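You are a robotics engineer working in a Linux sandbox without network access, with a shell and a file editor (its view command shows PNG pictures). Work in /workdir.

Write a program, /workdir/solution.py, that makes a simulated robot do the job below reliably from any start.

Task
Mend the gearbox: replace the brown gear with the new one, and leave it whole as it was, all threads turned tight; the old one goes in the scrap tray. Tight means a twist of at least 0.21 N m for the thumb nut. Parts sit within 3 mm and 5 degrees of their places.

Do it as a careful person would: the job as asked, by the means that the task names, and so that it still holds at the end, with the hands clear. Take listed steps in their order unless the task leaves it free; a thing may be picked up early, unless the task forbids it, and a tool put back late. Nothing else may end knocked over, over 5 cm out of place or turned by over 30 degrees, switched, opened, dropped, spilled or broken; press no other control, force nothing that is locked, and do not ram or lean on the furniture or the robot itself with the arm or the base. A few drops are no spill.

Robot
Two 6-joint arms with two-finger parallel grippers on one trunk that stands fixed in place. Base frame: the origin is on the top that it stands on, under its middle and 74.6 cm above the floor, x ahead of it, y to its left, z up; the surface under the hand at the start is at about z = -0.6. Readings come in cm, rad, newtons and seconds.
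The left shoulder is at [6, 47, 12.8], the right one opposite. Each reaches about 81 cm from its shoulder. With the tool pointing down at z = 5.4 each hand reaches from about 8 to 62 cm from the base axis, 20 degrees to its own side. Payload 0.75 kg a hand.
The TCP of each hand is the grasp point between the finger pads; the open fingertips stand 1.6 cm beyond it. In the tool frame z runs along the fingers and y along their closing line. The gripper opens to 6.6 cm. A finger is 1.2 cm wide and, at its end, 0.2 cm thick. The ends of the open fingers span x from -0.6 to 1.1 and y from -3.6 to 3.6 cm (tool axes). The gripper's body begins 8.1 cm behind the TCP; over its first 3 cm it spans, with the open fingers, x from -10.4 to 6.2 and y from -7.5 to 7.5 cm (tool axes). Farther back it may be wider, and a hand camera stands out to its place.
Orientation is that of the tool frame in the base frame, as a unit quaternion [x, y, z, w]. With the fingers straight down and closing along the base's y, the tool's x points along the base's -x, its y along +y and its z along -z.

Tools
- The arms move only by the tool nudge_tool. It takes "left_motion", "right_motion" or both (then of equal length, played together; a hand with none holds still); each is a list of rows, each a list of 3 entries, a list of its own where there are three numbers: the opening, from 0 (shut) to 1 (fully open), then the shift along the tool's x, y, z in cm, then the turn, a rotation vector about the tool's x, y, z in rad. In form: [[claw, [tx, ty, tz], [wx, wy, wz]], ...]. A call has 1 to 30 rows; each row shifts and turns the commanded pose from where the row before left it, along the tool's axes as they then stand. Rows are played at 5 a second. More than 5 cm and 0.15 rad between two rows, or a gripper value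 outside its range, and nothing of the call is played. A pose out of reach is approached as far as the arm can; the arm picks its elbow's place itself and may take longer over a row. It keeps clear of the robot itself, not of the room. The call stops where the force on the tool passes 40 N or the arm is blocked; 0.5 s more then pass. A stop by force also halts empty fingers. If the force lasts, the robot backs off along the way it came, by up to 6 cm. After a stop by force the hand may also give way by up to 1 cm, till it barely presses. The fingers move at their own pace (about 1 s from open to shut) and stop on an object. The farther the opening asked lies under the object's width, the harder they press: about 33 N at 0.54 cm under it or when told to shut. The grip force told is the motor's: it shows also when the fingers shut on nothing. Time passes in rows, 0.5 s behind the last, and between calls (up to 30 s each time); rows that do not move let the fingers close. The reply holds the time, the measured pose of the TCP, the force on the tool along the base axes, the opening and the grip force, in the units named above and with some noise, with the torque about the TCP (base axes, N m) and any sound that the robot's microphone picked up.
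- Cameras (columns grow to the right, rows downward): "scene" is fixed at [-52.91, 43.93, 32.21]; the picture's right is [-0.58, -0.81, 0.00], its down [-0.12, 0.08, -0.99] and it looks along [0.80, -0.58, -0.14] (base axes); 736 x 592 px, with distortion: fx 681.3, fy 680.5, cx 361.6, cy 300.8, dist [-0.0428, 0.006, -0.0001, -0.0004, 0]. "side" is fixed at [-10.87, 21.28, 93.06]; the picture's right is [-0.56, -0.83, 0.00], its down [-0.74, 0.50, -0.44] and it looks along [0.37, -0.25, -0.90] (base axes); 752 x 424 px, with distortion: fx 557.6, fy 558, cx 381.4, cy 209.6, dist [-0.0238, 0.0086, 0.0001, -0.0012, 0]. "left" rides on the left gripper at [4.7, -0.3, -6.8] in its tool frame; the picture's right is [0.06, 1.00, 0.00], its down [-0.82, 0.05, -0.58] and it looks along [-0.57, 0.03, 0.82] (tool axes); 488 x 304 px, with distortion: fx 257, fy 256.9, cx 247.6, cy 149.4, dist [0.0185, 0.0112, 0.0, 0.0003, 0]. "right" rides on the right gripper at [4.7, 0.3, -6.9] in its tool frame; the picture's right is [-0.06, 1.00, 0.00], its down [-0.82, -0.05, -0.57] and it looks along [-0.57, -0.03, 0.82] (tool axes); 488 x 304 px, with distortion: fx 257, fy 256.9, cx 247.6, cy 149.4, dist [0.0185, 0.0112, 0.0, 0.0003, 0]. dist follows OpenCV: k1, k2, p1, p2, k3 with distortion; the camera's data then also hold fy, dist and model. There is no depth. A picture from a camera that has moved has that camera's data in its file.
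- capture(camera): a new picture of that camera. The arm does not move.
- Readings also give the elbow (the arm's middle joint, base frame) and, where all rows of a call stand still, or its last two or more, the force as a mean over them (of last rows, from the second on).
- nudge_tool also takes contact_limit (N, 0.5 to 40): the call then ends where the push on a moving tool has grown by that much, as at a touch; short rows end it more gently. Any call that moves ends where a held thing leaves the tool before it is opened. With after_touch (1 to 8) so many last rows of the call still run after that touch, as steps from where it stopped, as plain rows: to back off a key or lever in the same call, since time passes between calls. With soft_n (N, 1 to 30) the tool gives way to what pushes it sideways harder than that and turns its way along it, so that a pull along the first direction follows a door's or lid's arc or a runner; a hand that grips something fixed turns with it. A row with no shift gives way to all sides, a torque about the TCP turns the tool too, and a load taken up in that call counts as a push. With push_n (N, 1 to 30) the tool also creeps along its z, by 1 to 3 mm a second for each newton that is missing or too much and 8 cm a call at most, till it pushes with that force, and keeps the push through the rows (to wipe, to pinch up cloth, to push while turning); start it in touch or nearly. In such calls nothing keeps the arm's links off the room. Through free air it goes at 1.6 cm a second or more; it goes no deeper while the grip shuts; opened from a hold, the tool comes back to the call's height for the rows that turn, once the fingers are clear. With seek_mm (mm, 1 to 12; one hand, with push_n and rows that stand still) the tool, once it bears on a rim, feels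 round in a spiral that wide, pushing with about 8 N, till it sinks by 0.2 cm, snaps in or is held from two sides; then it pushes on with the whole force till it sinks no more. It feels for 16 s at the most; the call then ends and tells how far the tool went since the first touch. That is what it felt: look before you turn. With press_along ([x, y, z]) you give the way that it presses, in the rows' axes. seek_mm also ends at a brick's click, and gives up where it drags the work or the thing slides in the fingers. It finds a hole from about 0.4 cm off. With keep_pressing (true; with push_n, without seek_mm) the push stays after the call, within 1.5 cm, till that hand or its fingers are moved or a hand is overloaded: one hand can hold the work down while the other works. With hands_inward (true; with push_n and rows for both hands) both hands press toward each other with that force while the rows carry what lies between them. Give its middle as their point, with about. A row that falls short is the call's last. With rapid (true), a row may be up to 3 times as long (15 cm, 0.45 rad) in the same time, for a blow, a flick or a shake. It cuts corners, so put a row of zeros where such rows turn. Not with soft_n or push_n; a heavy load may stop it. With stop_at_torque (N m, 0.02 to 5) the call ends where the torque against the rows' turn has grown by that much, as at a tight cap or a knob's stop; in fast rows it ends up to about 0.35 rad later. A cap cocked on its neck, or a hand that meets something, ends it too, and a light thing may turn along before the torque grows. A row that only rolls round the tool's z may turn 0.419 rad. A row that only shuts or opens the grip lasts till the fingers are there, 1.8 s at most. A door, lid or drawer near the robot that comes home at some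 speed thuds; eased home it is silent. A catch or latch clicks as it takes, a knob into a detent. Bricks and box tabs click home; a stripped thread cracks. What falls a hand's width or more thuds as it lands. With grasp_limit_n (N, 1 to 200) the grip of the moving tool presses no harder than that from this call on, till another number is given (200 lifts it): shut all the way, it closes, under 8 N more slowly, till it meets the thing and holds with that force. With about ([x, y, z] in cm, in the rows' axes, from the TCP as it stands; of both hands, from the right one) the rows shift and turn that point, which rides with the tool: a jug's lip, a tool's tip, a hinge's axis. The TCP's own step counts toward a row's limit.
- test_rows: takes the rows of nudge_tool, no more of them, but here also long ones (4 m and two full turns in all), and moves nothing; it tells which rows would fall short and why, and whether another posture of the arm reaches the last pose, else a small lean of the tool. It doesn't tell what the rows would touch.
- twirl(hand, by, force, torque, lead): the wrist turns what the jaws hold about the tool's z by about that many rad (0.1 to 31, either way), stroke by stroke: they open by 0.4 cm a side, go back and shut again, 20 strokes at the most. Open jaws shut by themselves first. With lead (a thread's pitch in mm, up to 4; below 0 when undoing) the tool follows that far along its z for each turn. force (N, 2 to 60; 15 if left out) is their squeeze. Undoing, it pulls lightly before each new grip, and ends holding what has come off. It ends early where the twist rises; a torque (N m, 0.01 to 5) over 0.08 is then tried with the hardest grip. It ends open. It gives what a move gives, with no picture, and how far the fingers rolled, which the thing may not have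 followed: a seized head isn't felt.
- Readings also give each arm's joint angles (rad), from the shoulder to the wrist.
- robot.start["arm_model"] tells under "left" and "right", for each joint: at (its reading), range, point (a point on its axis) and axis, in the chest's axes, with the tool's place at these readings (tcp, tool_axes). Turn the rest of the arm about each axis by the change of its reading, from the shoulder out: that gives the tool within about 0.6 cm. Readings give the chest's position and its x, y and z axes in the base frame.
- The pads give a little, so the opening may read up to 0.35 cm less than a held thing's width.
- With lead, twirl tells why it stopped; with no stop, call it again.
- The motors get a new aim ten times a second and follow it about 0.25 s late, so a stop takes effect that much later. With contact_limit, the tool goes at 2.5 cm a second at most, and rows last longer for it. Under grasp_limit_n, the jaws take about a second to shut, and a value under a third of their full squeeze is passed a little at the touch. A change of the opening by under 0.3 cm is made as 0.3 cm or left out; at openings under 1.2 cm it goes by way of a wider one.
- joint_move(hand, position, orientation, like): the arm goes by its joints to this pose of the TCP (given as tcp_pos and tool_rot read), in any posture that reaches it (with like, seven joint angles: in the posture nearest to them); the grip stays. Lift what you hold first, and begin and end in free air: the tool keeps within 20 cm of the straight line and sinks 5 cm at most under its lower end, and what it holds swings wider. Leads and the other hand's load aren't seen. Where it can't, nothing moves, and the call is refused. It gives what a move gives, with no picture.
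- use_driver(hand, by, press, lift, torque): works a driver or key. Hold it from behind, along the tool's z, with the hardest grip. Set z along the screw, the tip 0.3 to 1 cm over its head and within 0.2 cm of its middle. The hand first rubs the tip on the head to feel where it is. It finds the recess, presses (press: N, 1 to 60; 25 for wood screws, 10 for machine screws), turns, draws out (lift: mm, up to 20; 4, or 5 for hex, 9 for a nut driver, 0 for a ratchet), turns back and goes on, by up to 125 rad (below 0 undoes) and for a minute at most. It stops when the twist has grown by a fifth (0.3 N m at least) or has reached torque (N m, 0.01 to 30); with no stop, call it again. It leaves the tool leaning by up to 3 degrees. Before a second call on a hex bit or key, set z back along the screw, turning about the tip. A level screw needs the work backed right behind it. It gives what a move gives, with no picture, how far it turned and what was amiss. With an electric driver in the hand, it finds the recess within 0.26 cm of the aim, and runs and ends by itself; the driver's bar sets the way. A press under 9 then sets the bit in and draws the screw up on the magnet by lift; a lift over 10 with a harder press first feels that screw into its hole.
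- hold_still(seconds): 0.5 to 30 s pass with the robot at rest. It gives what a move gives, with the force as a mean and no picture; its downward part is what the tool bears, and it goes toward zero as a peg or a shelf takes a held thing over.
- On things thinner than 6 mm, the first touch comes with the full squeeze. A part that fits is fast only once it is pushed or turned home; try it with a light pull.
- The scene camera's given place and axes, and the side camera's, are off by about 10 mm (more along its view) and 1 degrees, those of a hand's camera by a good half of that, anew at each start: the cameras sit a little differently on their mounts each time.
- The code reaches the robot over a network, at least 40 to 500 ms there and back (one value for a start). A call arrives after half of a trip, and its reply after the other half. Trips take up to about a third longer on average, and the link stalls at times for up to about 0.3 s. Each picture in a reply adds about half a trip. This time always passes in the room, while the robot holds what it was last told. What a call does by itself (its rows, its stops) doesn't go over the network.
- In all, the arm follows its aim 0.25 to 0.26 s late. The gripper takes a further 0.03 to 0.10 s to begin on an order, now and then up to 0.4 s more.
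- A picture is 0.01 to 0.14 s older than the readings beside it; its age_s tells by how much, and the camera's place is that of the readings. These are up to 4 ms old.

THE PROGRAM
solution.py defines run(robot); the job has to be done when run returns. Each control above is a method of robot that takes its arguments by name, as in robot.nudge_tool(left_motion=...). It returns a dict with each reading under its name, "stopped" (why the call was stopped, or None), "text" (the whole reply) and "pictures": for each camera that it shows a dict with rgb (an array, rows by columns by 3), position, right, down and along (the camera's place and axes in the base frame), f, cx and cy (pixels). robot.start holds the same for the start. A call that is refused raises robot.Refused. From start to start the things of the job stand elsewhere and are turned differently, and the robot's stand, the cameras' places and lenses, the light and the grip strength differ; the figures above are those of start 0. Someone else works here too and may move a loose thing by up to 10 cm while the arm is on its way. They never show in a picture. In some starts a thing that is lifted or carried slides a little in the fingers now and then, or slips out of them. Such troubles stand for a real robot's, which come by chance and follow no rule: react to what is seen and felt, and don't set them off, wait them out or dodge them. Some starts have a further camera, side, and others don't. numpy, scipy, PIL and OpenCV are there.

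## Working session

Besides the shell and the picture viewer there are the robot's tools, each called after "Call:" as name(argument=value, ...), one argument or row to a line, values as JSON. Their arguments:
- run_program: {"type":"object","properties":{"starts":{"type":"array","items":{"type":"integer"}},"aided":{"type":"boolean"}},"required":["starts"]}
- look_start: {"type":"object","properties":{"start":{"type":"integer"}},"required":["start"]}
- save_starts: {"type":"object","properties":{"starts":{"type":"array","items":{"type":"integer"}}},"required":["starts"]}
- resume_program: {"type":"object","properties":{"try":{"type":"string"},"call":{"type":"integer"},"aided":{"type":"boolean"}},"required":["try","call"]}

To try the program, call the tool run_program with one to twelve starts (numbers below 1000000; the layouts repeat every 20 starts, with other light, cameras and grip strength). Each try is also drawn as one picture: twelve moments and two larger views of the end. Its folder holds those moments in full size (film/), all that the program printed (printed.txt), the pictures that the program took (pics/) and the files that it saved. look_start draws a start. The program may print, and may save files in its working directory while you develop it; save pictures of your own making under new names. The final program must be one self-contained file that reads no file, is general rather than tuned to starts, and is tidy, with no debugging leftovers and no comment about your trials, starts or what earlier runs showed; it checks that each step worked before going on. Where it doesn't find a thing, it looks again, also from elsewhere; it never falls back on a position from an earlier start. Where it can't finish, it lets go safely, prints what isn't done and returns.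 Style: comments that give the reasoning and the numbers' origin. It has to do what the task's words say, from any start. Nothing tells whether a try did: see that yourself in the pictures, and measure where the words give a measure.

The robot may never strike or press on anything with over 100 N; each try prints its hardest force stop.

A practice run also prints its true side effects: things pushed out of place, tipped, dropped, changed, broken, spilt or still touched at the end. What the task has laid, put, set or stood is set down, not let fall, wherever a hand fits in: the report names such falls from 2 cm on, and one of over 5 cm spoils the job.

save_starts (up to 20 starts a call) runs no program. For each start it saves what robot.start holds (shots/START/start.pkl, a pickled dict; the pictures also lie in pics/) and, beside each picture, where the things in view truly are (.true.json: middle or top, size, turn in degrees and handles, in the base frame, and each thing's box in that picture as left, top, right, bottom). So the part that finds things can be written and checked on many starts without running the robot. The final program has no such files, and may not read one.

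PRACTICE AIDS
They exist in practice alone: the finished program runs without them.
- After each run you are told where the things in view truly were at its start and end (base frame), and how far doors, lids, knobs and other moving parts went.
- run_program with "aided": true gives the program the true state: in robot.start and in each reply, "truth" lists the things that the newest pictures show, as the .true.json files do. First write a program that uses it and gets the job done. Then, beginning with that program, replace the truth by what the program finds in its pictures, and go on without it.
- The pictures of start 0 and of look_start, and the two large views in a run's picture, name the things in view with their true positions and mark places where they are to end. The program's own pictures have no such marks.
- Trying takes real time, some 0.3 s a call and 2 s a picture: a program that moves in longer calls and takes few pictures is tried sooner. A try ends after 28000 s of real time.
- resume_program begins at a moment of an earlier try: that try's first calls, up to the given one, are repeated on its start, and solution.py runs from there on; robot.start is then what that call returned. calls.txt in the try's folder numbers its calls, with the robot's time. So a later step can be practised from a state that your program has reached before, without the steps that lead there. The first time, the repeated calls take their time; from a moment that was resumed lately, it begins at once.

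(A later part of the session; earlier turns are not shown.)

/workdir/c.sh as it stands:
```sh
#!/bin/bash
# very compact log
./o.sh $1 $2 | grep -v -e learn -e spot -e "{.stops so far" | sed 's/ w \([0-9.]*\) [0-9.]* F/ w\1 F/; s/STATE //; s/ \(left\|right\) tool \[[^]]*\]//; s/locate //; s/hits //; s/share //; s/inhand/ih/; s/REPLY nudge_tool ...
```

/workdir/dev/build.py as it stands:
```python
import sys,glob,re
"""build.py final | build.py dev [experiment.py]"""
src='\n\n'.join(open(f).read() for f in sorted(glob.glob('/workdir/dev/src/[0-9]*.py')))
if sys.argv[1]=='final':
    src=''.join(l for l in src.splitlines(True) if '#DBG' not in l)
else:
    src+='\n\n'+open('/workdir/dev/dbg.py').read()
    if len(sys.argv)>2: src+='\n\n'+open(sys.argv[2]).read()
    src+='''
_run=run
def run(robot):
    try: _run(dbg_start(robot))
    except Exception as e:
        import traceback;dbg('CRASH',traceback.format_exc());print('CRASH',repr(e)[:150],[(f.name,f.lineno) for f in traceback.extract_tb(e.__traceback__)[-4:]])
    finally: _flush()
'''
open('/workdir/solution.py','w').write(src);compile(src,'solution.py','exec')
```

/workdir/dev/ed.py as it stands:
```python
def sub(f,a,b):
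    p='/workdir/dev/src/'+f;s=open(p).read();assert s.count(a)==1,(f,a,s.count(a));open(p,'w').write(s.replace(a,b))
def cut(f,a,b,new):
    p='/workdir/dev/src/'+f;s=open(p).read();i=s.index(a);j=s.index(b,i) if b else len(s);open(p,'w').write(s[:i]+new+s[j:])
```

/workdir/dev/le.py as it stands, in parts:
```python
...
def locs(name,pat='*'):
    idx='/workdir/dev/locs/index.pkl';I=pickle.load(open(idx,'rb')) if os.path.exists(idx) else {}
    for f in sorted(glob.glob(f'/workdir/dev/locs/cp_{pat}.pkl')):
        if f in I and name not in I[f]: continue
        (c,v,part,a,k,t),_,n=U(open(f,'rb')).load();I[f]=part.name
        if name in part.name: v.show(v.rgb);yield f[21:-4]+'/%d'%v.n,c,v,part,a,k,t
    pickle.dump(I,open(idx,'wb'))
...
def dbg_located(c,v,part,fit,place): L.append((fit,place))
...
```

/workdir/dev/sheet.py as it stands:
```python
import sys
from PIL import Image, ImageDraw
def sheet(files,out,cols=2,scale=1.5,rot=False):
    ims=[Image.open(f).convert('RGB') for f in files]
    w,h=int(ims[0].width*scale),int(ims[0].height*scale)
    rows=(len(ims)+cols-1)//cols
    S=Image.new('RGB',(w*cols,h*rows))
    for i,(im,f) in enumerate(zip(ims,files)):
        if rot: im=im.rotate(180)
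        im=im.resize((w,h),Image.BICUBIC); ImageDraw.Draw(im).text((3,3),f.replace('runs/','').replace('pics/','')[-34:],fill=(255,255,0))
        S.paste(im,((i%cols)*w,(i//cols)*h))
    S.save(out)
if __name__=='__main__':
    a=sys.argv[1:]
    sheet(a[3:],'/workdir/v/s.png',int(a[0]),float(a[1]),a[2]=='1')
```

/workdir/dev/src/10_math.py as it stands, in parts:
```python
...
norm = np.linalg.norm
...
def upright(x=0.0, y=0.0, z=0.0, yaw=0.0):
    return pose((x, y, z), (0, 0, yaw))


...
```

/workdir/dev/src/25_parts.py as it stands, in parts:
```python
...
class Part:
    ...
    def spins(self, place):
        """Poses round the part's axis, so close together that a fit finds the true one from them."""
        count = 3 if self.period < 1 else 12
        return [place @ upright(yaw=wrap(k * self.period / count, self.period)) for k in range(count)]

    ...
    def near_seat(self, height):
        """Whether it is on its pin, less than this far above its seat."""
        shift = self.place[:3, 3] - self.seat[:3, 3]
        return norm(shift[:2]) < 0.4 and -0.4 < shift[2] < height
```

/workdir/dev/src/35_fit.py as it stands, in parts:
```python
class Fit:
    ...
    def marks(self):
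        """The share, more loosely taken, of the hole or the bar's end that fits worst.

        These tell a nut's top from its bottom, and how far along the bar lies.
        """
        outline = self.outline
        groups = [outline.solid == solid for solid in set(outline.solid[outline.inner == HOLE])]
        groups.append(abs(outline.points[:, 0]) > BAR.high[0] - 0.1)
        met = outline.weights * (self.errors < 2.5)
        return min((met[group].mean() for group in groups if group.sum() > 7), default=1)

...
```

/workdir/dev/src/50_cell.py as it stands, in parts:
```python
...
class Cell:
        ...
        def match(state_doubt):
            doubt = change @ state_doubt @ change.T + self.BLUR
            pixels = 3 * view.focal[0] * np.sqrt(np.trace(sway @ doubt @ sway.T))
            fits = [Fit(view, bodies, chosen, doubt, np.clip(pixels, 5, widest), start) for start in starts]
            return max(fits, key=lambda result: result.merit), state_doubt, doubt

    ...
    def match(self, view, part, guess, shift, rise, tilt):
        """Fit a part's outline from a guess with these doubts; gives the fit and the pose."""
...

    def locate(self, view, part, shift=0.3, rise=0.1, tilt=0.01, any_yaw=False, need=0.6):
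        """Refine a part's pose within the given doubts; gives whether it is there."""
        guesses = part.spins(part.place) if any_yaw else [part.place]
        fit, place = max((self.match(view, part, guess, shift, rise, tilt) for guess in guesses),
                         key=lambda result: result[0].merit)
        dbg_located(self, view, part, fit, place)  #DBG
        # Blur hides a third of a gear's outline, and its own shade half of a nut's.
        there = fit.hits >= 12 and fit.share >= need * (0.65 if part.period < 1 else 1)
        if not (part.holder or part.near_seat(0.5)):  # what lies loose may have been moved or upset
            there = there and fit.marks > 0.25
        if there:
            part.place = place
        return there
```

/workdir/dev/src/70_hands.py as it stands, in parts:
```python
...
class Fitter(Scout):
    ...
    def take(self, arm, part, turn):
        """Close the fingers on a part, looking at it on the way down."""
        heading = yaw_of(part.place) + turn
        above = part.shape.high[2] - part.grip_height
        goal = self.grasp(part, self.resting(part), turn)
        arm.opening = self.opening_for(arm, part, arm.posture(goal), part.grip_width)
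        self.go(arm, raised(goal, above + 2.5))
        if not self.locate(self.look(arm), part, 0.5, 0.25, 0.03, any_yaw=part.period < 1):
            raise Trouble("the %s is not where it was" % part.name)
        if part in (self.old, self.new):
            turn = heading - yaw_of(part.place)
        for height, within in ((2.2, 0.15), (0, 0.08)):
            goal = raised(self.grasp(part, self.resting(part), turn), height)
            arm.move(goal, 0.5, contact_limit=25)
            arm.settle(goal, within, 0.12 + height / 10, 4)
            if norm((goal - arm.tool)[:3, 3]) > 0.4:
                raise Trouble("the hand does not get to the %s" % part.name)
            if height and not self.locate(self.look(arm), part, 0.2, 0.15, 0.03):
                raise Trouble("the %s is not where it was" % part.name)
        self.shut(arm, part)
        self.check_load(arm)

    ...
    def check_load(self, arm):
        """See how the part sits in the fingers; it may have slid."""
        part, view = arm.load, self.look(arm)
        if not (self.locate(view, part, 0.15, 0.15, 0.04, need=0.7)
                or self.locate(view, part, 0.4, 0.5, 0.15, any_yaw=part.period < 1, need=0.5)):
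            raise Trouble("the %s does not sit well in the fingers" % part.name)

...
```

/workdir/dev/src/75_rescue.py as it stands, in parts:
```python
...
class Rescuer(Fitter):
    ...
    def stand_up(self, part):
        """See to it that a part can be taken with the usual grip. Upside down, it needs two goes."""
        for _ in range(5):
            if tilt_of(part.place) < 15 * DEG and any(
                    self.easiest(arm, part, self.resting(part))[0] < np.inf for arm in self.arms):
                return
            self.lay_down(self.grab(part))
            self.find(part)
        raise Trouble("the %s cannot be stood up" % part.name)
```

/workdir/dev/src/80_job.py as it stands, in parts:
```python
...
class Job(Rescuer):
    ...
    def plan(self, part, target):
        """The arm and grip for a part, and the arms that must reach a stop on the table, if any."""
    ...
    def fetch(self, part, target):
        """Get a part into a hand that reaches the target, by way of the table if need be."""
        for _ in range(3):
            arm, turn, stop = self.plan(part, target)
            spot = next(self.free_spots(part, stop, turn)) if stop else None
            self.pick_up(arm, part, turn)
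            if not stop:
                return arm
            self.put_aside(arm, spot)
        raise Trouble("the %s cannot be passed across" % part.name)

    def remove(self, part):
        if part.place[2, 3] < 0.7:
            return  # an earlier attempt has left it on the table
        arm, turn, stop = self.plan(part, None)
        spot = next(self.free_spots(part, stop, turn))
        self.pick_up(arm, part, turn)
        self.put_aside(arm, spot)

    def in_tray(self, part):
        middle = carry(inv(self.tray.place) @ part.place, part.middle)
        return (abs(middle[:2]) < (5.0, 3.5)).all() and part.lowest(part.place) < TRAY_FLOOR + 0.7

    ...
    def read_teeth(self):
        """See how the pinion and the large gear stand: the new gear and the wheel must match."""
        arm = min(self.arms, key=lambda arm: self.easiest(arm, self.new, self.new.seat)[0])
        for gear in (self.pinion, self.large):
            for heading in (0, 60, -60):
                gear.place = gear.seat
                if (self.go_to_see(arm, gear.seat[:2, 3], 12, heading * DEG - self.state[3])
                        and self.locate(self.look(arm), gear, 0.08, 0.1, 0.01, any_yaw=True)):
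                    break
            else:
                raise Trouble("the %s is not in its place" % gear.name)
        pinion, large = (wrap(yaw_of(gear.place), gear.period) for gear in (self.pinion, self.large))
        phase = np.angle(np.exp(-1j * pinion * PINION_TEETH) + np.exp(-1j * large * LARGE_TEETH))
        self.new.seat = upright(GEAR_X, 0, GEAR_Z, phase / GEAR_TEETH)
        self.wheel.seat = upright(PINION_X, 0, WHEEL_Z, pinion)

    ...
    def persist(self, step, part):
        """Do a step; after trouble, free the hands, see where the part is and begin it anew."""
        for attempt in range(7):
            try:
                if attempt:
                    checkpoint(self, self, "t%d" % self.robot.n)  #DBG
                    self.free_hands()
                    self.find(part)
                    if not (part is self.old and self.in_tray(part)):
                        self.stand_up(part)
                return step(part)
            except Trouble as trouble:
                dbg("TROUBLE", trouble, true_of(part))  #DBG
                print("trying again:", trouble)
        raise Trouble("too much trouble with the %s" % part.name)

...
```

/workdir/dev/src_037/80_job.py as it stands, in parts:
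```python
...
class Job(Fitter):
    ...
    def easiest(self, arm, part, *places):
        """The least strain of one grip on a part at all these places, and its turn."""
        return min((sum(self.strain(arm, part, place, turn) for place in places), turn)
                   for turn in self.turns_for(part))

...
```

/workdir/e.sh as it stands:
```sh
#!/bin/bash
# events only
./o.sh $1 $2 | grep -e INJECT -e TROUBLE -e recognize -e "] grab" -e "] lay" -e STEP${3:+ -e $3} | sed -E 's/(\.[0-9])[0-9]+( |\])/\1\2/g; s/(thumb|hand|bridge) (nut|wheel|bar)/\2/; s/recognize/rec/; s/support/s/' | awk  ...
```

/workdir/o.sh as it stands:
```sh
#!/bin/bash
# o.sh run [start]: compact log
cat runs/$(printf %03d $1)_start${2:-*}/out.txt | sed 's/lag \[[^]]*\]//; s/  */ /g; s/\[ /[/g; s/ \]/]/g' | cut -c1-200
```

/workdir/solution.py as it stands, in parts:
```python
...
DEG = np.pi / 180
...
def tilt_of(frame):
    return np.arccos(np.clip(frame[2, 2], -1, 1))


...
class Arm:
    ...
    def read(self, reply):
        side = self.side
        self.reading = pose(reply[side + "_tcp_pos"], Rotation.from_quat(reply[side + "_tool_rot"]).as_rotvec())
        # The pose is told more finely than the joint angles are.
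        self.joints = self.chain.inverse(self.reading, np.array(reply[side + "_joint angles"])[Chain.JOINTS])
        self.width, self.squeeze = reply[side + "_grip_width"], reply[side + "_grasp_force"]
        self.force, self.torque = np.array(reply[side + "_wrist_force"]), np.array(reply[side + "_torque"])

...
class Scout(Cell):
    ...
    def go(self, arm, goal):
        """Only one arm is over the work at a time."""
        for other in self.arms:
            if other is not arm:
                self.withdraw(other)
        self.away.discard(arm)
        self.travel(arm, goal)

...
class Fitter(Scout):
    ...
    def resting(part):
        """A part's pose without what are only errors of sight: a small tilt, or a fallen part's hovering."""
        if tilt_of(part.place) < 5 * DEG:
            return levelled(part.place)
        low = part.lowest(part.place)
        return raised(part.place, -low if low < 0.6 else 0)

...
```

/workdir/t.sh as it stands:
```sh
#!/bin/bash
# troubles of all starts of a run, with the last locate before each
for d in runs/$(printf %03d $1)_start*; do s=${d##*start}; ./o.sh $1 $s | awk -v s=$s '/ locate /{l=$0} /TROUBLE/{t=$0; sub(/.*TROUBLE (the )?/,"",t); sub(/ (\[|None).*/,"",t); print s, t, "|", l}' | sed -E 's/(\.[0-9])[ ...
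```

```bash
cd /workdir; python3 dev/sheet.py 2 0.6 0 runs/042_start45/v0436.jpg runs/042_start44/v0303.jpg; ./c.sh 42 42 | awk -F'[][]' '$2>=262 && $2<=282' | cut -c1-150; ./c.sh 42 42 | grep " nut " | awk -F'[][]' '$2>=430 && $2<=470' | cut -c1-150 | head
```

```text
[262] pull w2.66 F [-0.5 0.1 -3.7] T [-0.04 -0.07 -0.02] part [10.88 0.02 6.63 -90.45 0.39] true [10.83 0.1 6.58 -90.05 1.]
[263] lifted w2.66 F [0.2 -1. -3.7] T [-0.04 -0.09 -0.03] part [10.89 0.02 8.21 -90.45 0.55] true [10.83 0.1 8.18 -90.05 1.]
[265] thumb nut 85 1.00 1.0 [4.08 -10.82 2.16 -119.71 0.7] true [4.15 -10.76 2.08 -119.05 1.] ih [-0.36 0.01 -1.95 111.36 0.32]
[266]  671.3 {'stopped': 'stopped in row 6 (left hand): the held thing left the tool
[266] TROUBLE the thumb nut slipped out of the fingers [2.86 -9.44 -0.72 -142.05 42.]
[266] CHECKPOINT t266
[268] SURPRISE 112.98 0.825
[277] recognize thumb nut 43/0.93/1.0 46/0.86/1.0 50/0.90/1.0 support -0.1 [2.85 -9.43 0.54 80.78 41.4] true [2.86 -9.44 -0.72 -142.05 42.]
[277] grab thumb nut left 0.8 [2.56 -8.63 2.32 110.08 21.] 2.969
[279] thumb nut 76 0.89 0.9 [2.8 -9.46 0.55 80.55 41.13] true [2.86 -9.44 -0.72 -142.05 42.]
[281] settle 1 [-0.07 -0.01 0.1] [0.09 0.15 -0.02]
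[282] thumb nut 91 0.91 0.9 [2.82 -9.43 0.53 80.92 41.29] true [2.86 -9.44 -0.72 -142.05 42.]
[445] plan thumb nut left 0.054 337.5 True
[447] thumb nut 86 0.96 1.0 [4.27 -13.17 0.08 147.24 0.73] true [4.24 -13.08 -0.02 148.95 0.]
[449] thumb nut 96 0.91 1.0 [4.26 -13.19 0.06 148.6 0.49] true [4.24 -13.08 -0.02 148.95 0.]
[454] thumb nut 79 0.93 1.0 [4.21 -13.21 0.02 148.68 0.71] true [4.24 -13.08 -0.02 148.95 0.] ih [-0.28 0. -1.86 22.74 0.66]
[457] thumb nut 83 0.97 1.0 [10.9 -0.15 7.77 -166.16 0.75] true [10.92 -0.01 7.68 -166.05 1.] ih [-0.28 0.01 -1.87 22.72 0.55]
[463] thumb nut 80 0.98 1.0 [10.73 -0.02 6.16 -165.75 0.15] true [10.72 0.01 6.08 -165.05 1.] ih [-0.28 -0. -1.87 22.49 0.56]
[470] thumb nut 74 0.99 1.0 [10.79 0.06 5.71 -76.28 0.26] true [10.82 -0. 5.58 -76.05 0.] ih [-0.29 0. -1.84 22.33 0.81]
```

View /workdir/v/s.png

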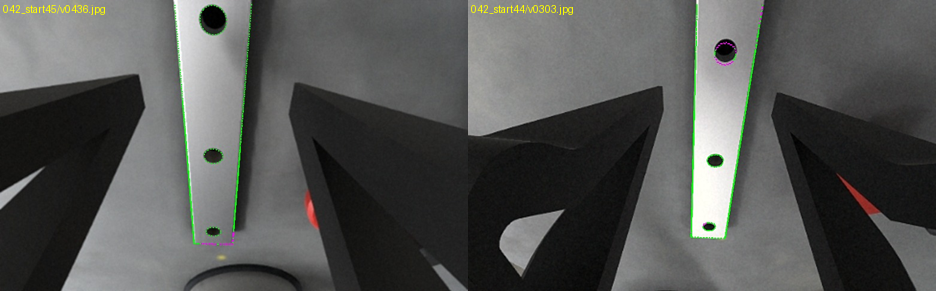

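```bash
cd /workdir/dev; python3 - <<'E'
from ed import *
f='35_fit.py'
sub(f,"The share, more loosely taken, of the hole or the bar's end that fits worst.","The mean share, more loosely taken, of the holes and the bar's ends.")
sub(f,"        return min((met[group].mean() for group in groups if group.sum() > 7), default=1)","        return np.mean([met[group].mean() for group in groups if group.sum() > 7] or 1)")
f='50_cell.py'
cut(f,"    def locate(","",'''    def locate(self, view, part, shift, rise, tilt, afresh=False, need=0.6):
        """Refine a part's pose within the given doubts; gives whether it is there.

        With afresh, poses that look much alike are tried as well.
        """
        guesses = [part.place]
        if afresh and part is self.bar:  # three of its holes are evenly spaced
            guesses = [part.place @ upright(x) for x in range(-10, 11, 2)]
        elif afresh and part.period < 1:
            guesses = part.spins(part.place)
        fit, place = max((self.match(view, part, guess, shift, rise, tilt) for guess in guesses),
                         key=lambda result: result[0].merit)
        dbg_located(self, view, part, fit, place)  #DBG
        # Blur hides a third of a gear's outline, and its own shade half of a nut's.
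        there = fit.hits >= 12 and fit.share >= need * (0.65 if part.period < 1 else 1)
        there = there and norm((place - part.place)[:3, 3]) < 3
        if not (part.holder or part.near_seat(0.5)):  # what lies loose may have been upset
            there = there and fit.marks > 0.25
        if there:
            part.place = place
        return there
''')
E
sed -i 's/any_yaw=part.period < 1/afresh=True/; s/any_yaw=True/afresh=True/' src/*.py; sed -i "s/if name in part.name: v.show/if 'any_yaw' in k: del k['any_yaw'];k['afresh']=True\n        if name in part.name: v.show/" le.py;  export OMP_NUM_THREADS=1; (python3 le.py gear; python3 le.py wheel; python3 le.py pinion) > /tmp/a & python3 le.py bar >/tmp/b; wait; cat /tmp/a; echo; cat /tmp/b
```

```text
seat True 74 hits [ 92. 106. 146.] share [0.6  0.67 0.79] holes [1. 1. 1.] rms [0.03 0.04 0.05] max [0.09 0.09 0.11]
held True 89 hits [ 72.  78. 136.] share [0.56 0.63 0.91] holes [1. 1. 1.] rms [0.06 0.07 0.07] max [0.16 0.17 0.21]
table True 62 hits [118. 130. 155.] share [0.69 0.72 0.87] holes [1. 1. 1.] rms [0.07 0.07 0.08] max [0.17 0.18 0.22]
fake False 59 hits [10. 14. 18.] share [0.07 0.1  0.11] holes [1. 1. 1.]
table False 1 hits [0. 0. 0.] share [0. 0. 0.] holes [1. 1. 1.]
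seat True 34 hits [110. 112. 125.] share [0.81 0.82 0.92] holes [1. 1. 1.] rms [0.06 0.04 0.06] max [0.13 0.09 0.12]
held True 64 hits [116. 124. 146.] share [0.73 0.76 0.86] holes [1. 1. 1.] rms [0.06 0.05 0.06] max [0.18 0.13 0.13]
table True 32 hits [101. 113. 132.] share [0.82 0.87 0.94] holes [1. 1. 1.] rms [0.06 0.06 0.04] max [0.15 0.12 0.09]
fake False 27 hits [ 4. 12. 15.] share [0.03 0.09 0.14] holes [1. 1. 1.]
seat True 38 hits [36. 37. 44.] share [0.64 0.67 0.76] holes [1. 1. 1.] rms [0.04 0.08 0.03] max [0.07 0.13 0.08]

seat True 38 hits [310. 366. 458.] share [0.67 0.88 0.98] holes [0.69 0.82 1.  ] rms [0.08 0.03 0.1 ] max [0.16 0.06 0.2 ]
held True 87 hits [115. 185. 435.] share [0.62 0.65 0.96] holes [0.62 0.83 0.97] rms [0.66 0.06 0.19] max [6.11 0.26 0.71]
   wrong 42_45_036/289 [173.33   0.62   0.88  -0.04  -0.02   0.18]
   wrong 42_45_037/289 [115.49   0.72   0.62  -6.11  -0.03   0.42]
   wrong 42_45_069/444 [197.16   0.66   0.94  -0.12  -0.05   0.15]
   wrong 42_45_076/480 [195.01   0.69   0.96  -0.1    0.01   0.28]
   wrong 42_45_083/513 [185.29   0.65   0.96  -0.08  -0.04   0.19]
table True 55 hits [573. 590. 721.] share [0.87 0.89 0.99] holes [0.51 0.62 0.99] rms [0.18 0.09 0.11] max [0.63 0.32 0.27]
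fake False 19 hits [510. 623. 625.] share [0.85 0.89 0.9 ] holes [0.13 0.7  0.71]
   wrong 42_36_059/389 [327.     0.85   0.71  -6.     0.03   0.  ]
   wrong 42_43_064/408 [371.     0.89   0.5   -6.15  -0.09   0.  ]
   wrong 42_45_074/472 [292.     0.85   0.61  -5.96  -0.05   0.  ]
   wrong 42_45_081/507 [288.     0.85   0.7   -5.96  -0.03   0.  ]
table False 1 hits [320. 320. 320.] share [1. 1. 1.] holes [1. 1. 1.]
```

```bash
cd /workdir/dev; python3 - <<'E'
from ed import *
f='50_cell.py'
sub(f,"if afresh and part is self.bar:  #","if afresh and part is self.bar and not part.holder:  #")
sub(f,"key=lambda result: result[0].merit)\n        dbg_loc","key=lambda result: result[0].merit * (0.5 + result[0].marks))\n        dbg_loc")
sub('70_hands.py',"0.15, 0.15, 0.04, need=0.7)","0.15, 0.15, 0.04, need=0.58 if part is self.bar else 0.7)")
E
export OMP_NUM_THREADS=1; python3 le.py bar | grep -v "wrong.* -[56]"
```

```text
seat True 38 hits [310. 366. 458.] share [0.67 0.88 0.98] holes [0.69 0.82 1.  ] rms [0.08 0.03 0.1 ] max [0.16 0.06 0.2 ]
held True 87 hits [173. 185. 435.] share [0.62 0.64 0.96] holes [0.8  0.85 0.97] rms [0.09 0.06 0.18] max [0.27 0.26 0.71]
   wrong 42_45_036/289 [173.33   0.62   0.88  -0.04  -0.02   0.18]
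   wrong 42_45_069/444 [197.16   0.66   0.94  -0.12  -0.05   0.15]
   wrong 42_45_076/480 [195.01   0.69   0.96  -0.1    0.01   0.28]
   wrong 42_45_083/513 [185.29   0.65   0.96  -0.08  -0.04   0.19]
   wrong 42_45_090/548 [192.     0.67   0.93  -0.1    0.03   0.26]
table True 55 hits [573. 590. 721.] share [0.87 0.89 0.99] holes [0.64 0.78 0.99] rms [0.13 0.09 0.11] max [0.36 0.32 0.27]
fake False 18 hits [511. 623. 625.] share [0.85 0.89 0.89] holes [0.12 0.7  0.71]
table False 1 hits [320. 320. 320.] share [1. 1. 1.] holes [1. 1. 1.]
```

```bash
cd /workdir/dev; python3 - <<'E'
from ed import *
f='80_job.py'
sub(f,'''                    if not (part is self.old and self.in_tray(part)):
                        self.stand_up(part)
''','')
sub(f,'''        for _ in range(3):
            arm, turn, stop = self.plan(part, target)
''','''        for _ in range(3):
            self.stand_up(part)
            arm, turn, stop = self.plan(part, target)
''')
sub(f,'''        if part.place[2, 3] < 0.7:
''','''        self.stand_up(part)
        if part.place[2, 3] < 0.7:
''')
sub('75_rescue.py','''            if tilt_of(part.place) < 15 * DEG and any(
                    self.easiest(arm, part, self.resting(part))[0] < np.inf for arm in self.arms):
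''','''            handy = any(self.easiest(arm, part, self.resting(part))[0] < np.inf for arm in self.arms)
            if tilt_of(part.place) < 15 * DEG and (handy or part.near_seat(1.0)):
''')
E
cat > src/00_head.py <<'E'
"""Mend the gearbox: change the brown gear for the new one and put all back as it was.

The hand wheel, the two thumb nuts and the bridge bar come off and are set on the
table. The brown gear goes into the scrap tray and the new one onto its pin. Then
the bar, the nuts (turned tight by the torque reading) and the wheel go back on.

The fits have less than a millimetre of play, while the arms' readings are off by
millimetres and degrees. So every picture from a hand is matched to a model of
the gearbox's plate, and a Kalman filter learns the arms' errors from that. Each
part is found by its outline just before it is gripped, again in the fingers, and
again after it is let go. When a check fails, the hands are freed, the part is
sought, stood up if it has fallen over, and the step begins anew.
"""
E
python3 - <<'E'
s=open('/workdir/dev/build.py').read()
s=s.replace("if sys.argv[1]=='final':","src=src.replace('\"\"\"\\n\\n\\nimport copy','\"\"\"\\n\\nimport copy')\nif sys.argv[1]=='final':")
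open('/workdir/dev/build.py','w').write(s)
E
python3 build.py dev; rm -rf src_043; cp -r src src_043; head -16 ../solution.py | tail -5
```

```text
sought, stood up if it has fallen over, and the step begins anew.
"""

import copy
```

Call:
run_program(
  starts=[47,48,49,50,51,52,53,54,55,56,57,58],
  aided=true,
)

```text
start 47: the program ran to its end; ended at 1698 s after 674 calls; force stops 0; side effects: none; picture: runs/043_start47/film.png
truly, at the start (base frame, cm): brass pinion middle [18.3, 20.1, 3.5], turned -76.0 degrees; large gear middle [20.8, 10.3, 2.0], turned -76.0 degrees; new gear middle [8.4, -7.8, 0.6], turned -83.0 degrees; bridge bar middle [19.7, 14.8, 3.9], turned -76.0 degrees; hand wheel middle [18.3, 20.1, 7.2], turned -76.0 degrees; thumb nut middle [17.0, 25.2, 5.2], turned -76.0 degrees; thumb nut middle [22.3, 4.3, 5.2], turned -76.0 degrees; brown gear middle [19.3, 16.2, 2.0], turned -76.0 degrees; scrap top [30.1, -15.1, -0.2], turned -82.0 degrees; leaflet middle [38.9, 34.1, 12.7], turned -71.0 degrees; scrap tray middle [30.1, -15.1, 0.7], turned -82.0 degrees; oil can middle [69.8, -24.0, 8.7], turned -64.0 degrees
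truly, at the end (base frame, cm): brass pinion middle [18.3, 20.1, 3.5], turned -76.0 degrees; large gear middle [20.8, 10.3, 2.0], turned -76.0 degrees; new gear middle [19.3, 16.2, 2.0], turned -148.0 degrees; bridge bar middle [19.7, 14.8, 3.9], turned -76.0 degrees; hand wheel middle [18.3, 20.1, 7.2], turned -76.0 degrees; thumb nut middle [17.0, 25.2, 5.2], turned -137.0 degrees; thumb nut middle [22.3, 4.3, 5.2], turned -173.0 degrees; brown gear middle [30.0, -14.9, 1.0], turned 9.0 degrees; scrap top [30.1, -15.1, -0.2], turned -82.0 degrees; leaflet middle [38.9, 34.1, 12.7], turned -71.0 degrees; scrap tray middle [30.1, -15.1, 0.7], turned -82.0 degrees
thumb nut tightened to 0.45 N m
thumb nut tightened to 0.39 N m
trying again: the hand wheel is not where it was
done

start 48: the program ran to its end; ended at 1559 s after 670 calls; force stops 0; side effects: none; picture: runs/043_start48/film.png
truly, at the start (base frame, cm): brass pinion middle [18.1, 7.2, 3.4], turned -99.0 degrees; large gear middle [16.5, -2.8, 2.0], turned -99.0 degrees; new gear middle [0.0, -19.5, 0.6], turned 151.0 degrees; bridge bar middle [17.2, 1.7, 3.8], turned -99.0 degrees; hand wheel middle [18.1, 7.2, 7.2], turned -99.0 degrees; thumb nut middle [19.0, 12.4, 5.2], turned -99.0 degrees; thumb nut middle [15.5, -8.9, 5.2], turned -99.0 degrees; brown gear middle [17.5, 3.2, 2.0], turned -99.0 degrees; scrap top [21.1, -23.1, -0.2], turned -106.0 degrees; leaflet middle [45.0, -3.5, 12.6], turned -109.0 degrees; scrap tray middle [21.1, -23.1, 0.6], turned -106.0 degrees; oil can middle [47.7, -53.8, 8.7], turned -87.0 degrees
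truly, at the end (base frame, cm): brass pinion middle [18.1, 7.2, 3.4], turned -99.0 degrees; large gear middle [16.5, -2.8, 2.0], turned -99.0 degrees; new gear middle [17.4, 3.1, 2.0], turned 152.0 degrees; bridge bar middle [17.2, 1.7, 3.8], turned -99.0 degrees; hand wheel middle [18.1, 7.2, 7.2], turned -99.0 degrees; thumb nut middle [19.0, 12.4, 5.2], turned 139.0 degrees; thumb nut middle [15.5, -8.9, 5.2], turned 176.0 degrees; brown gear middle [21.4, -22.9, 1.0], turned -75.0 degrees; scrap top [21.1, -23.1, -0.2], turned -106.0 degrees; scrap tray middle [21.1, -23.1, 0.6], turned -106.0 degrees; oil can middle [47.7, -53.8, 8.7], turned -87.0 degrees
thumb nut tightened to 0.48 N m
thumb nut tightened to 0.42 N m
done

start 49: the program ran to its end; ended at 1574 s after 697 calls; force stops 0; side effects: none; picture: runs/043_start49/film.png
truly, at the start (base frame, cm): brass pinion middle [31.9, 12.5, 3.8], turned -84.0 degrees; large gear middle [32.9, 2.5, 2.3], turned -84.0 degrees; new gear middle [13.3, -7.0, 0.9], turned 44.0 degrees; bridge bar middle [32.4, 7.0, 4.2], turned -84.0 degrees; hand wheel middle [31.9, 12.5, 7.5], turned -84.0 degrees; thumb nut middle [31.4, 17.8, 5.5], turned -84.0 degrees; thumb nut middle [33.5, -3.7, 5.5], turned -84.0 degrees; brown gear middle [32.3, 8.5, 2.3], turned -84.0 degrees; scrap top [47.2, -11.0, 0.1], turned 72.0 degrees; scrap tray middle [47.2, -11.0, 1.0], turned 72.0 degrees; leaflet middle [67.2, 5.9, 13.0], turned -87.0 degrees
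truly, at the end (base frame, cm): brass pinion middle [31.9, 12.5, 3.8], turned -84.0 degrees; large gear middle [32.9, 2.5, 2.3], turned -87.0 degrees; new gear middle [32.3, 8.5, 2.3], turned -102.0 degrees; bridge bar middle [32.4, 7.0, 4.2], turned -84.0 degrees; hand wheel middle [31.8, 12.5, 7.5], turned -84.0 degrees; thumb nut middle [31.4, 17.8, 5.5], turned -161.0 degrees; thumb nut middle [33.5, -3.7, 5.5], turned -138.0 degrees; brown gear middle [47.7, -11.1, 1.3], turned 98.0 degrees; scrap top [47.2, -11.0, 0.1], turned 72.0 degrees
trying again: the brown gear is not where it was
thumb nut tightened to 0.44 N m
thumb nut tightened to 0.46 N m
done

start 50: the program ran to its end; ended at 1651 s after 669 calls; force stops 0; side effects: none; picture: runs/043_start50/film.png
truly, at the start (base frame, cm): brass pinion middle [15.0, 1.5, 3.2], turned -100.0 degrees; large gear middle [13.2, -8.5, 1.7], turned -100.0 degrees; new gear middle [26.2, -1.3, 0.3], turned 23.0 degrees; bridge bar middle [14.0, -4.0, 3.6], turned -100.0 degrees; hand wheel middle [15.0, 1.5, 6.9], turned -100.0 degrees; thumb nut middle [16.0, 6.7, 4.9], turned -100.0 degrees; thumb nut middle [12.1, -14.6, 4.9], turned -100.0 degrees; brown gear middle [14.3, -2.5, 1.7], turned -100.0 degrees; scrap top [17.6, -29.3, -0.5], turned -115.0 degrees; leaflet middle [47.3, -16.0, 12.4], turned -103.0 degrees; scrap tray middle [17.6, -29.3, 0.4], turned -115.0 degrees
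truly, at the end (base frame, cm): brass pinion middle [15.0, 1.5, 3.2], turned -100.0 degrees; large gear middle [13.2, -8.5, 1.7], turned -100.0 degrees; new gear middle [14.3, -2.5, 1.7], turned 61.0 degrees; bridge bar middle [14.0, -3.9, 3.6], turned -100.0 degrees; hand wheel middle [15.0, 1.5, 6.9], turned -100.0 degrees; thumb nut middle [16.0, 6.7, 4.9], turned 138.0 degrees; thumb nut middle [12.1, -14.6, 4.9], turned -154.0 degrees; brown gear middle [18.1, -28.6, 0.7], turned -86.0 degrees; scrap top [17.6, -29.3, -0.5], turned -115.0 degrees; scrap tray middle [17.6, -29.3, 0.4], turned -115.0 degrees; leaflet middle [47.3, -16.0, 12.4], turned -103.0 degrees; oil can middle [43.3, -60.2, 8.4], turned -88.0 degrees
thumb nut tightened to 0.42 N m
thumb nut tightened to 0.51 N m
done

start 51: the program ran to its end; ended at 1611 s after 679 calls; force stops 0; side effects: none; picture: runs/043_start51/film.png
truly, at the start (base frame, cm): brass pinion middle [25.0, -1.8, 3.4], turned -98.0 degrees; large gear middle [23.6, -11.8, 2.0], turned -98.0 degrees; new gear middle [30.3, -23.5, 0.6], turned -27.0 degrees; bridge bar middle [24.2, -7.3, 3.8], turned -98.0 degrees; hand wheel middle [25.0, -1.8, 7.2], turned -98.0 degrees; thumb nut middle [25.7, 3.4, 5.1], turned -98.0 degrees; thumb nut middle [22.8, -18.0, 5.1], turned -98.0 degrees; brown gear middle [24.4, -5.8, 2.0], turned -98.0 degrees; scrap top [23.9, -37.1, -0.2], turned -103.0 degrees; scrap tray middle [23.9, -37.1, 0.6], turned -103.0 degrees; leaflet middle [51.8, -20.4, 12.6], turned -111.0 degrees
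truly, at the end (base frame, cm): brass pinion middle [25.0, -1.8, 3.4], turned -97.0 degrees; large gear middle [23.6, -11.8, 2.0], turned -98.0 degrees; new gear middle [24.4, -5.8, 2.0], turned -26.0 degrees; bridge bar middle [24.3, -7.2, 3.8], turned -98.0 degrees; hand wheel middle [25.0, -1.8, 7.2], turned -97.0 degrees; thumb nut middle [25.7, 3.4, 5.1], turned 137.0 degrees; thumb nut middle [22.8, -18.0, 5.2], turned 176.0 degrees; brown gear middle [24.2, -37.0, 1.0], turned -73.0 degrees; scrap top [23.9, -37.1, -0.2], turned -103.0 degrees; scrap tray middle [23.9, -37.1, 0.6], turned -103.0 degrees; leaflet middle [51.8, -20.4, 12.6], turned -111.0 degrees
thumb nut tightened to 0.53 N m
thumb nut tightened to 0.52 N m
done

start 52: the program ran to its end; ended at 1665 s after 759 calls; force stops 0; side effects: none; picture: runs/043_start52/film.png
truly, at the start (base frame, cm): brass pinion middle [16.5, 14.3, 3.4], turned -76.0 degrees; large gear middle [19.0, 4.5, 1.9], turned -76.0 degrees; new gear middle [12.9, -20.0, 0.5], turned -164.0 degrees; bridge bar middle [17.8, 9.0, 3.8], turned -76.0 degrees; hand wheel middle [16.5, 14.3, 7.1], turned -76.0 degrees; thumb nut middle [15.2, 19.5, 5.1], turned -76.0 degrees; thumb nut middle [20.5, -1.5, 5.1], turned -76.0 degrees; brown gear middle [17.5, 10.4, 1.9], turned -76.0 degrees; scrap top [29.2, -21.5, -0.3], turned -95.0 degrees; leaflet middle [40.0, 24.6, 12.6], turned -82.0 degrees; scrap tray middle [29.2, -21.5, 0.6], turned -95.0 degrees
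truly, at the end (base frame, cm): brass pinion middle [16.5, 14.4, 3.4], turned -76.0 degrees; large gear middle [19.0, 4.5, 1.9], turned -76.0 degrees; new gear middle [17.5, 10.4, 1.9], turned 50.0 degrees; bridge bar middle [17.9, 9.1, 3.8], turned -75.0 degrees; hand wheel middle [16.5, 14.4, 7.1], turned -76.0 degrees; thumb nut middle [15.2, 19.5, 5.1], turned -137.0 degrees; thumb nut middle [20.5, -1.5, 5.1], turned 155.0 degrees; brown gear middle [29.4, -21.0, 0.9], turned 116.0 degrees; scrap top [29.2, -21.5, -0.3], turned -95.0 degrees; leaflet middle [40.0, 24.6, 12.6], turned -82.0 degrees; scrap tray middle [29.2, -21.5, 0.6], turned -95.0 degrees
trying again: the bridge bar slipped out of the fingers
trying again: the bridge bar slipped out of the fingers
thumb nut tightened to 0.48 N m
thumb nut tightened to 0.48 N m
done

start 53: the program ran to its end; ended at 1787 s after 681 calls; force stops 0; side effects: none; picture: runs/043_start53/film.png
truly, at the start (base frame, cm): brass pinion middle [13.5, 5.2, 4.1], turned -60.0 degrees; large gear middle [18.5, -3.6, 2.6], turned -60.0 degrees; new gear middle [25.0, -23.6, 1.2], turned 103.0 degrees; bridge bar middle [16.2, 0.4, 4.5], turned -60.0 degrees; hand wheel middle [13.5, 5.2, 7.8], turned -60.0 degrees; thumb nut middle [10.8, 9.7, 5.8], turned -60.0 degrees; thumb nut middle [21.6, -8.9, 5.8], turned -60.0 degrees; brown gear middle [15.5, 1.7, 2.6], turned -60.0 degrees; scrap top [37.6, -19.9, 0.4], turned -58.0 degrees; leaflet middle [44.1, 9.0, 13.3], turned -66.0 degrees; scrap tray middle [37.6, -19.9, 1.3], turned -58.0 degrees; oil can middle [75.0, -23.2, 9.3], turned -48.0 degrees
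truly, at the end (base frame, cm): brass pinion middle [13.4, 5.2, 4.1], turned -59.0 degrees; large gear middle [18.5, -3.6, 2.6], turned -60.0 degrees; new gear middle [15.5, 1.6, 2.6], turned 102.0 degrees; bridge bar middle [16.3, 0.4, 4.5], turned -60.0 degrees; hand wheel middle [13.4, 5.2, 7.8], turned -59.0 degrees; thumb nut middle [10.8, 9.7, 5.8], turned -118.0 degrees; thumb nut middle [21.6, -8.9, 5.8], turned -117.0 degrees; brown gear middle [37.3, -19.3, 1.6], turned 123.0 degrees; scrap top [37.6, -19.9, 0.4], turned -58.0 degrees; scrap tray middle [37.6, -19.9, 1.3], turned -58.0 degrees; leaflet middle [44.1, 9.0, 13.3], turned -66.0 degrees
thumb nut tightened to 0.56 N m
thumb nut tightened to 0.42 N m
done

start 54: the program ran to its end; ended at 1636 s after 719 calls; force stops 0; side effects: none; picture: runs/043_start54/film.png
truly, at the start (base frame, cm): brass pinion middle [15.9, -1.1, 3.3], turned -84.0 degrees; large gear middle [17.0, -11.2, 1.8], turned -84.0 degrees; new gear middle [9.5, -29.7, 0.4], turned -52.0 degrees; bridge bar middle [16.5, -6.6, 3.7], turned -84.0 degrees; hand wheel middle [15.9, -1.1, 7.0], turned -84.0 degrees; thumb nut middle [15.3, 4.1, 5.0], turned -84.0 degrees; thumb nut middle [17.7, -17.3, 5.0], turned -84.0 degrees; brown gear middle [16.3, -5.2, 1.8], turned -84.0 degrees; scrap top [23.3, -30.4, -0.4], turned -76.0 degrees; scrap tray middle [23.3, -30.4, 0.5], turned -76.0 degrees; leaflet middle [49.0, 9.4, 12.5], turned -77.0 degrees
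truly, at the end (base frame, cm): brass pinion middle [15.9, -1.2, 3.3], turned -85.0 degrees; large gear middle [17.0, -11.2, 1.8], turned -84.0 degrees; new gear middle [16.3, -5.2, 1.8], turned -47.0 degrees; bridge bar middle [16.5, -6.7, 3.7], turned -84.0 degrees; hand wheel middle [15.9, -1.2, 7.0], turned -84.0 degrees; thumb nut middle [15.3, 4.1, 5.0], turned 150.0 degrees; thumb nut middle [17.7, -17.3, 5.0], turned 162.0 degrees; brown gear middle [23.4, -30.2, 0.8], turned -74.0 degrees; scrap top [23.3, -30.4, -0.4], turned -76.0 degrees; scrap tray middle [23.3, -30.4, 0.5], turned -76.0 degrees
trying again: the hand does not get to the hand wheel
thumb nut tightened to 0.52 N m
thumb nut tightened to 0.47 N m
done

start 55: the program ran to its end; ended at 1468 s after 643 calls; force stops 0; side effects: none; picture: runs/043_start55/film.png
truly, at the start (base frame, cm): brass pinion middle [18.9, 6.7, 3.2], turned -76.0 degrees; large gear middle [21.4, -3.0, 1.7], turned -76.0 degrees; new gear middle [10.9, -20.6, 0.3], turned 154.0 degrees; bridge bar middle [20.2, 1.4, 3.6], turned -76.0 degrees; hand wheel middle [18.9, 6.7, 6.9], turned -76.0 degrees; thumb nut middle [17.6, 11.9, 4.9], turned -76.0 degrees; thumb nut middle [22.9, -9.0, 4.9], turned -76.0 degrees; brown gear middle [19.9, 2.8, 1.7], turned -76.0 degrees; scrap top [29.7, -26.0, -0.5], turned 145.0 degrees; leaflet middle [47.8, 16.7, 12.4], turned -80.0 degrees; scrap tray middle [29.7, -26.0, 0.4], turned 145.0 degrees; oil can middle [70.4, -37.3, 8.4], turned -64.0 degrees
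truly, at the end (base frame, cm): brass pinion middle [18.9, 6.7, 3.2], turned -76.0 degrees; large gear middle [21.4, -3.0, 1.7], turned -76.0 degrees; new gear middle [19.9, 2.8, 1.7], turned 50.0 degrees; bridge bar middle [20.2, 1.3, 3.6], turned -76.0 degrees; hand wheel middle [18.9, 6.7, 6.9], turned -76.0 degrees; thumb nut middle [17.6, 11.9, 4.9], turned 159.0 degrees; thumb nut middle [22.9, -9.0, 4.9], turned -96.0 degrees; brown gear middle [29.7, -26.1, 0.7], turned -66.0 degrees; scrap top [29.7, -26.0, -0.5], turned 145.0 degrees; scrap tray middle [29.7, -26.0, 0.4], turned 145.0 degrees; leaflet middle [47.8, 16.7, 12.4], turned -80.0 degrees
thumb nut tightened to 0.48 N m
thumb nut tightened to 0.54 N m
done

start 56: the program ran to its end; ended at 1544 s after 691 calls; force stops 0; side effects: none; picture: runs/043_start56/film.png
truly, at the start (base frame, cm): brass pinion middle [23.4, 7.4, 3.3], turned -80.0 degrees; large gear middle [25.2, -2.6, 1.8], turned -80.0 degrees; new gear middle [38.6, -8.2, 0.4], turned -161.0 degrees; bridge bar middle [24.4, 2.0, 3.7], turned -80.0 degrees; hand wheel middle [23.4, 7.4, 7.0], turned -80.0 degrees; thumb nut middle [22.5, 12.6, 5.0], turned -80.0 degrees; thumb nut middle [26.3, -8.7, 5.0], turned -80.0 degrees; brown gear middle [24.1, 3.4, 1.8], turned -80.0 degrees; scrap top [36.9, -21.4, -0.4], turned -81.0 degrees; scrap tray middle [36.9, -21.4, 0.5], turned -81.0 degrees; leaflet middle [58.1, 8.5, 12.5], turned -73.0 degrees
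truly, at the end (base frame, cm): brass pinion middle [23.4, 7.4, 3.3], turned -80.0 degrees; large gear middle [25.2, -2.6, 1.8], turned -80.0 degrees; new gear middle [24.1, 3.4, 1.8], turned -26.0 degrees; bridge bar middle [24.4, 2.0, 3.7], turned -80.0 degrees; hand wheel middle [23.4, 7.4, 7.0], turned -80.0 degrees; thumb nut middle [22.5, 12.6, 5.0], turned 157.0 degrees; thumb nut middle [26.3, -8.7, 5.0], turned -136.0 degrees; brown gear middle [37.3, -21.0, 0.8], turned -80.0 degrees; scrap top [36.9, -21.4, -0.4], turned -81.0 degrees; scrap tray middle [36.9, -21.4, 0.5], turned -81.0 degrees
thumb nut tightened to 0.52 N m
thumb nut tightened to 0.51 N m
done

start 57: the program ran to its end; ended at 1760 s after 678 calls; force stops 0; side effects: none; picture: runs/043_start57/film.png
truly, at the start (base frame, cm): brass pinion middle [19.5, 0.0, 3.8], turned -77.0 degrees; large gear middle [21.8, -9.8, 2.3], turned -77.0 degrees; new gear middle [17.7, -28.4, 0.9], turned -59.0 degrees; bridge bar middle [20.8, -5.4, 4.2], turned -77.0 degrees; hand wheel middle [19.5, 0.0, 7.5], turned -77.0 degrees; thumb nut middle [18.4, 5.2, 5.5], turned -77.0 degrees; thumb nut middle [23.1, -15.9, 5.5], turned -77.0 degrees; brown gear middle [20.4, -3.9, 2.3], turned -77.0 degrees; scrap top [40.3, -29.3, 0.1], turned -75.0 degrees; scrap tray middle [40.3, -29.3, 1.0], turned -75.0 degrees; oil can middle [69.8, -45.5, 9.0], turned -65.0 degrees; leaflet middle [40.0, 6.1, 13.0], turned -76.0 degrees
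truly, at the end (base frame, cm): brass pinion middle [19.5, 0.0, 3.8], turned -77.0 degrees; large gear middle [21.8, -9.8, 2.3], turned -77.0 degrees; new gear middle [20.4, -3.9, 2.3], turned -59.0 degrees; bridge bar middle [20.7, -5.5, 4.2], turned -77.0 degrees; hand wheel middle [19.6, 0.0, 7.5], turned -77.0 degrees; thumb nut middle [18.4, 5.2, 5.5], turned 148.0 degrees; thumb nut middle [23.1, -15.9, 5.5], turned -155.0 degrees; brown gear middle [40.1, -28.9, 1.3], turned -40.0 degrees; scrap top [40.3, -29.3, 0.1], turned -75.0 degrees; scrap tray middle [40.3, -29.3, 1.0], turned -75.0 degrees; leaflet middle [40.0, 6.1, 13.0], turned -76.0 degrees
thumb nut tightened to 0.47 N m
thumb nut tightened to 0.42 N m
done

start 58: the program ran to its end; ended at 1674 s after 742 calls; force stops 0; side effects: none; picture: runs/043_start58/film.png
truly, at the start (base frame, cm): brass pinion middle [9.4, 10.0, 3.6], turned -84.0 degrees; large gear middle [10.6, 0.0, 2.2], turned -84.0 degrees; new gear middle [1.4, -20.2, 0.8], turned 86.0 degrees; bridge bar middle [10.1, 4.5, 4.0], turned -84.0 degrees; hand wheel middle [9.4, 10.0, 7.4], turned -84.0 degrees; thumb nut middle [8.8, 15.3, 5.4], turned -84.0 degrees; thumb nut middle [11.3, -6.2, 5.4], turned -84.0 degrees; brown gear middle [9.9, 6.0, 2.2], turned -84.0 degrees; scrap top [21.1, -22.8, 0.0], turned -52.0 degrees; leaflet middle [42.4, 20.3, 12.8], turned -86.0 degrees; scrap tray middle [21.1, -22.8, 0.8], turned -52.0 degrees; oil can middle [54.5, -40.7, 8.9], turned -72.0 degrees
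truly, at the end (base frame, cm): brass pinion middle [9.4, 10.0, 3.6], turned -84.0 degrees; large gear middle [10.6, 0.0, 2.2], turned -84.0 degrees; new gear middle [9.9, 6.0, 2.2], turned 96.0 degrees; bridge bar middle [10.1, 4.5, 4.0], turned -83.0 degrees; hand wheel middle [9.5, 10.0, 7.4], turned -84.0 degrees; thumb nut middle [8.8, 15.3, 5.4], turned -147.0 degrees; thumb nut middle [11.3, -6.2, 5.4], turned 58.0 degrees; brown gear middle [21.2, -22.7, 1.2], turned 8.0 degrees; scrap top [21.1, -22.8, 0.0], turned -52.0 degrees; scrap tray middle [21.1, -22.8, 0.8], turned -52.0 degrees; leaflet middle [42.4, 20.3, 12.8], turned -86.0 degrees; oil can middle [54.5, -40.7, 8.9], turned -72.0 degrees
thumb nut tightened to 0.43 N m
thumb nut tightened to 0.45 N m
done
```

```bash
cd /workdir; ./t.sh 43; ./e.sh 43 52; n=$(./o.sh 43 54 | grep TROUBLE | head -1 | tr -d '[' | cut -d']' -f1); ./o.sh 43 54 | awk -F'[][]' -v n=$n '$2>=n-9 && $2<=n+22' | grep -v learn | cut -c1-170
```

```text
47 wheel is not where it was | [633] 0 0.00 1.0 [-6.02 -12.1 -0.01 60.2 0.6] true [-7.7 -16.8 -0.0 56.7 0.]
49 brown gear is not where it was | [334] 0 0.00 1.0 [6. -12.28 -0.06 120.1 0.4] true [14.8 -10.0 -0.0 115.4 0.]
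52 bar slipped out of the fingers | [290] 474 0.99 1.0 [-0.04 0.02 3.9 -0.1 0.0] true [0. 0.0 3.9 -0.1 0.] inhand [-0.2 0.0 -1.6 0.2 0.2]
52 bar slipped out of the fingers | [450] 626 1.00 1.0 [-7.06 9.1 0.04 0.1 0.1] true [-6.9 9.1 -0.0 0.8 0.] inhand [-0.2 0.0 -1.7 -0.0 0.3]
54 hand does not get to the wheel | [51] 145 0.84 1.0 [-5.46 0.01 5.2 0.0 0.3] true [-5.5 0.0 5.1 -0.4 0.]
[40] rec new gear 93/0.89/1.0 87/0.83/1.0 80/0.72/1.0 s -0.3 [26.8 -12.2 -0.2 145.8 0.5] true [26.9 -11.8 -0.0 -88.1 0.]
[280] STEP remove bar
[291] TROUBLE the bar slipped out of the fingers [-0.0 -0.0 3.9 -0.1 0.]
[302] rec bar 229/0.87/1.0 230/0.80/0.8 241/0.82/1.0 s -0.1 [0. -0.0 3.9 0.1 1.1] true [-0.0 -0.0 3.9 -0.1 0.]
[435] STEP refit bar
[451] TROUBLE the bar slipped out of the fingers [-7.0 8.9 -0.0 -0.1 0.]
[462] rec bar 242/1.00/1.0 380/1.00/1.0 431/1.00/1.0 s 0.2 [-6.8 9.1 0.4 -0.7 1.3] true [-7.0 8.9 -0.0 -0.1 0.]
[48] locate hand wheel hits 123 share 0.94 1.0 [-5.5 0.01 5.23 0.25 0.42] true [-5.54 0.02 5.18 -0.4 0.]
[50] settle 1 [-0.02 -0.12 0.18] [-0.08 -0.35 0.34]
[51] locate hand wheel hits 145 share 0.84 1.0 [-5.46 0.01 5.24 0.07 0.38] true [-5.54 0.02 5.18 -0.4 0.]
[56] settle 4 [0.31 0.05 0.33] [0.25 -0.41 0.05]
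[56] TROUBLE the hand does not get to the hand wheel [-5.54 0.02 5.18 -0.4 0.]
[56] CHECKPOINT t56
[70] recognize hand wheel 87/0.91/1.0 91/0.88/1.0 105/0.97/1.0 support 0.2 [-5.51 -0.03 5.19 -0.21 0.16] true [-5.54 0.02 5.18 -0.4 0.]
[70] plan hand wheel left 0.0 0.0 True
[73] locate hand wheel hits 123 share 0.92 1.0 [-5.48 0.01 5.23 0.09 0.45] true [-5.54 0.02 5.18 -0.4 0.]
[75] settle 1 [0.02 -0.06 0.06] [0.15 -0.31 0.08]
[76] locate hand wheel hits 140 share 0.82 1.0 [-5.48 -0. 5.24 -0.17 0.5] true [-5.54 0.02 5.18 -0.4 0.]
```

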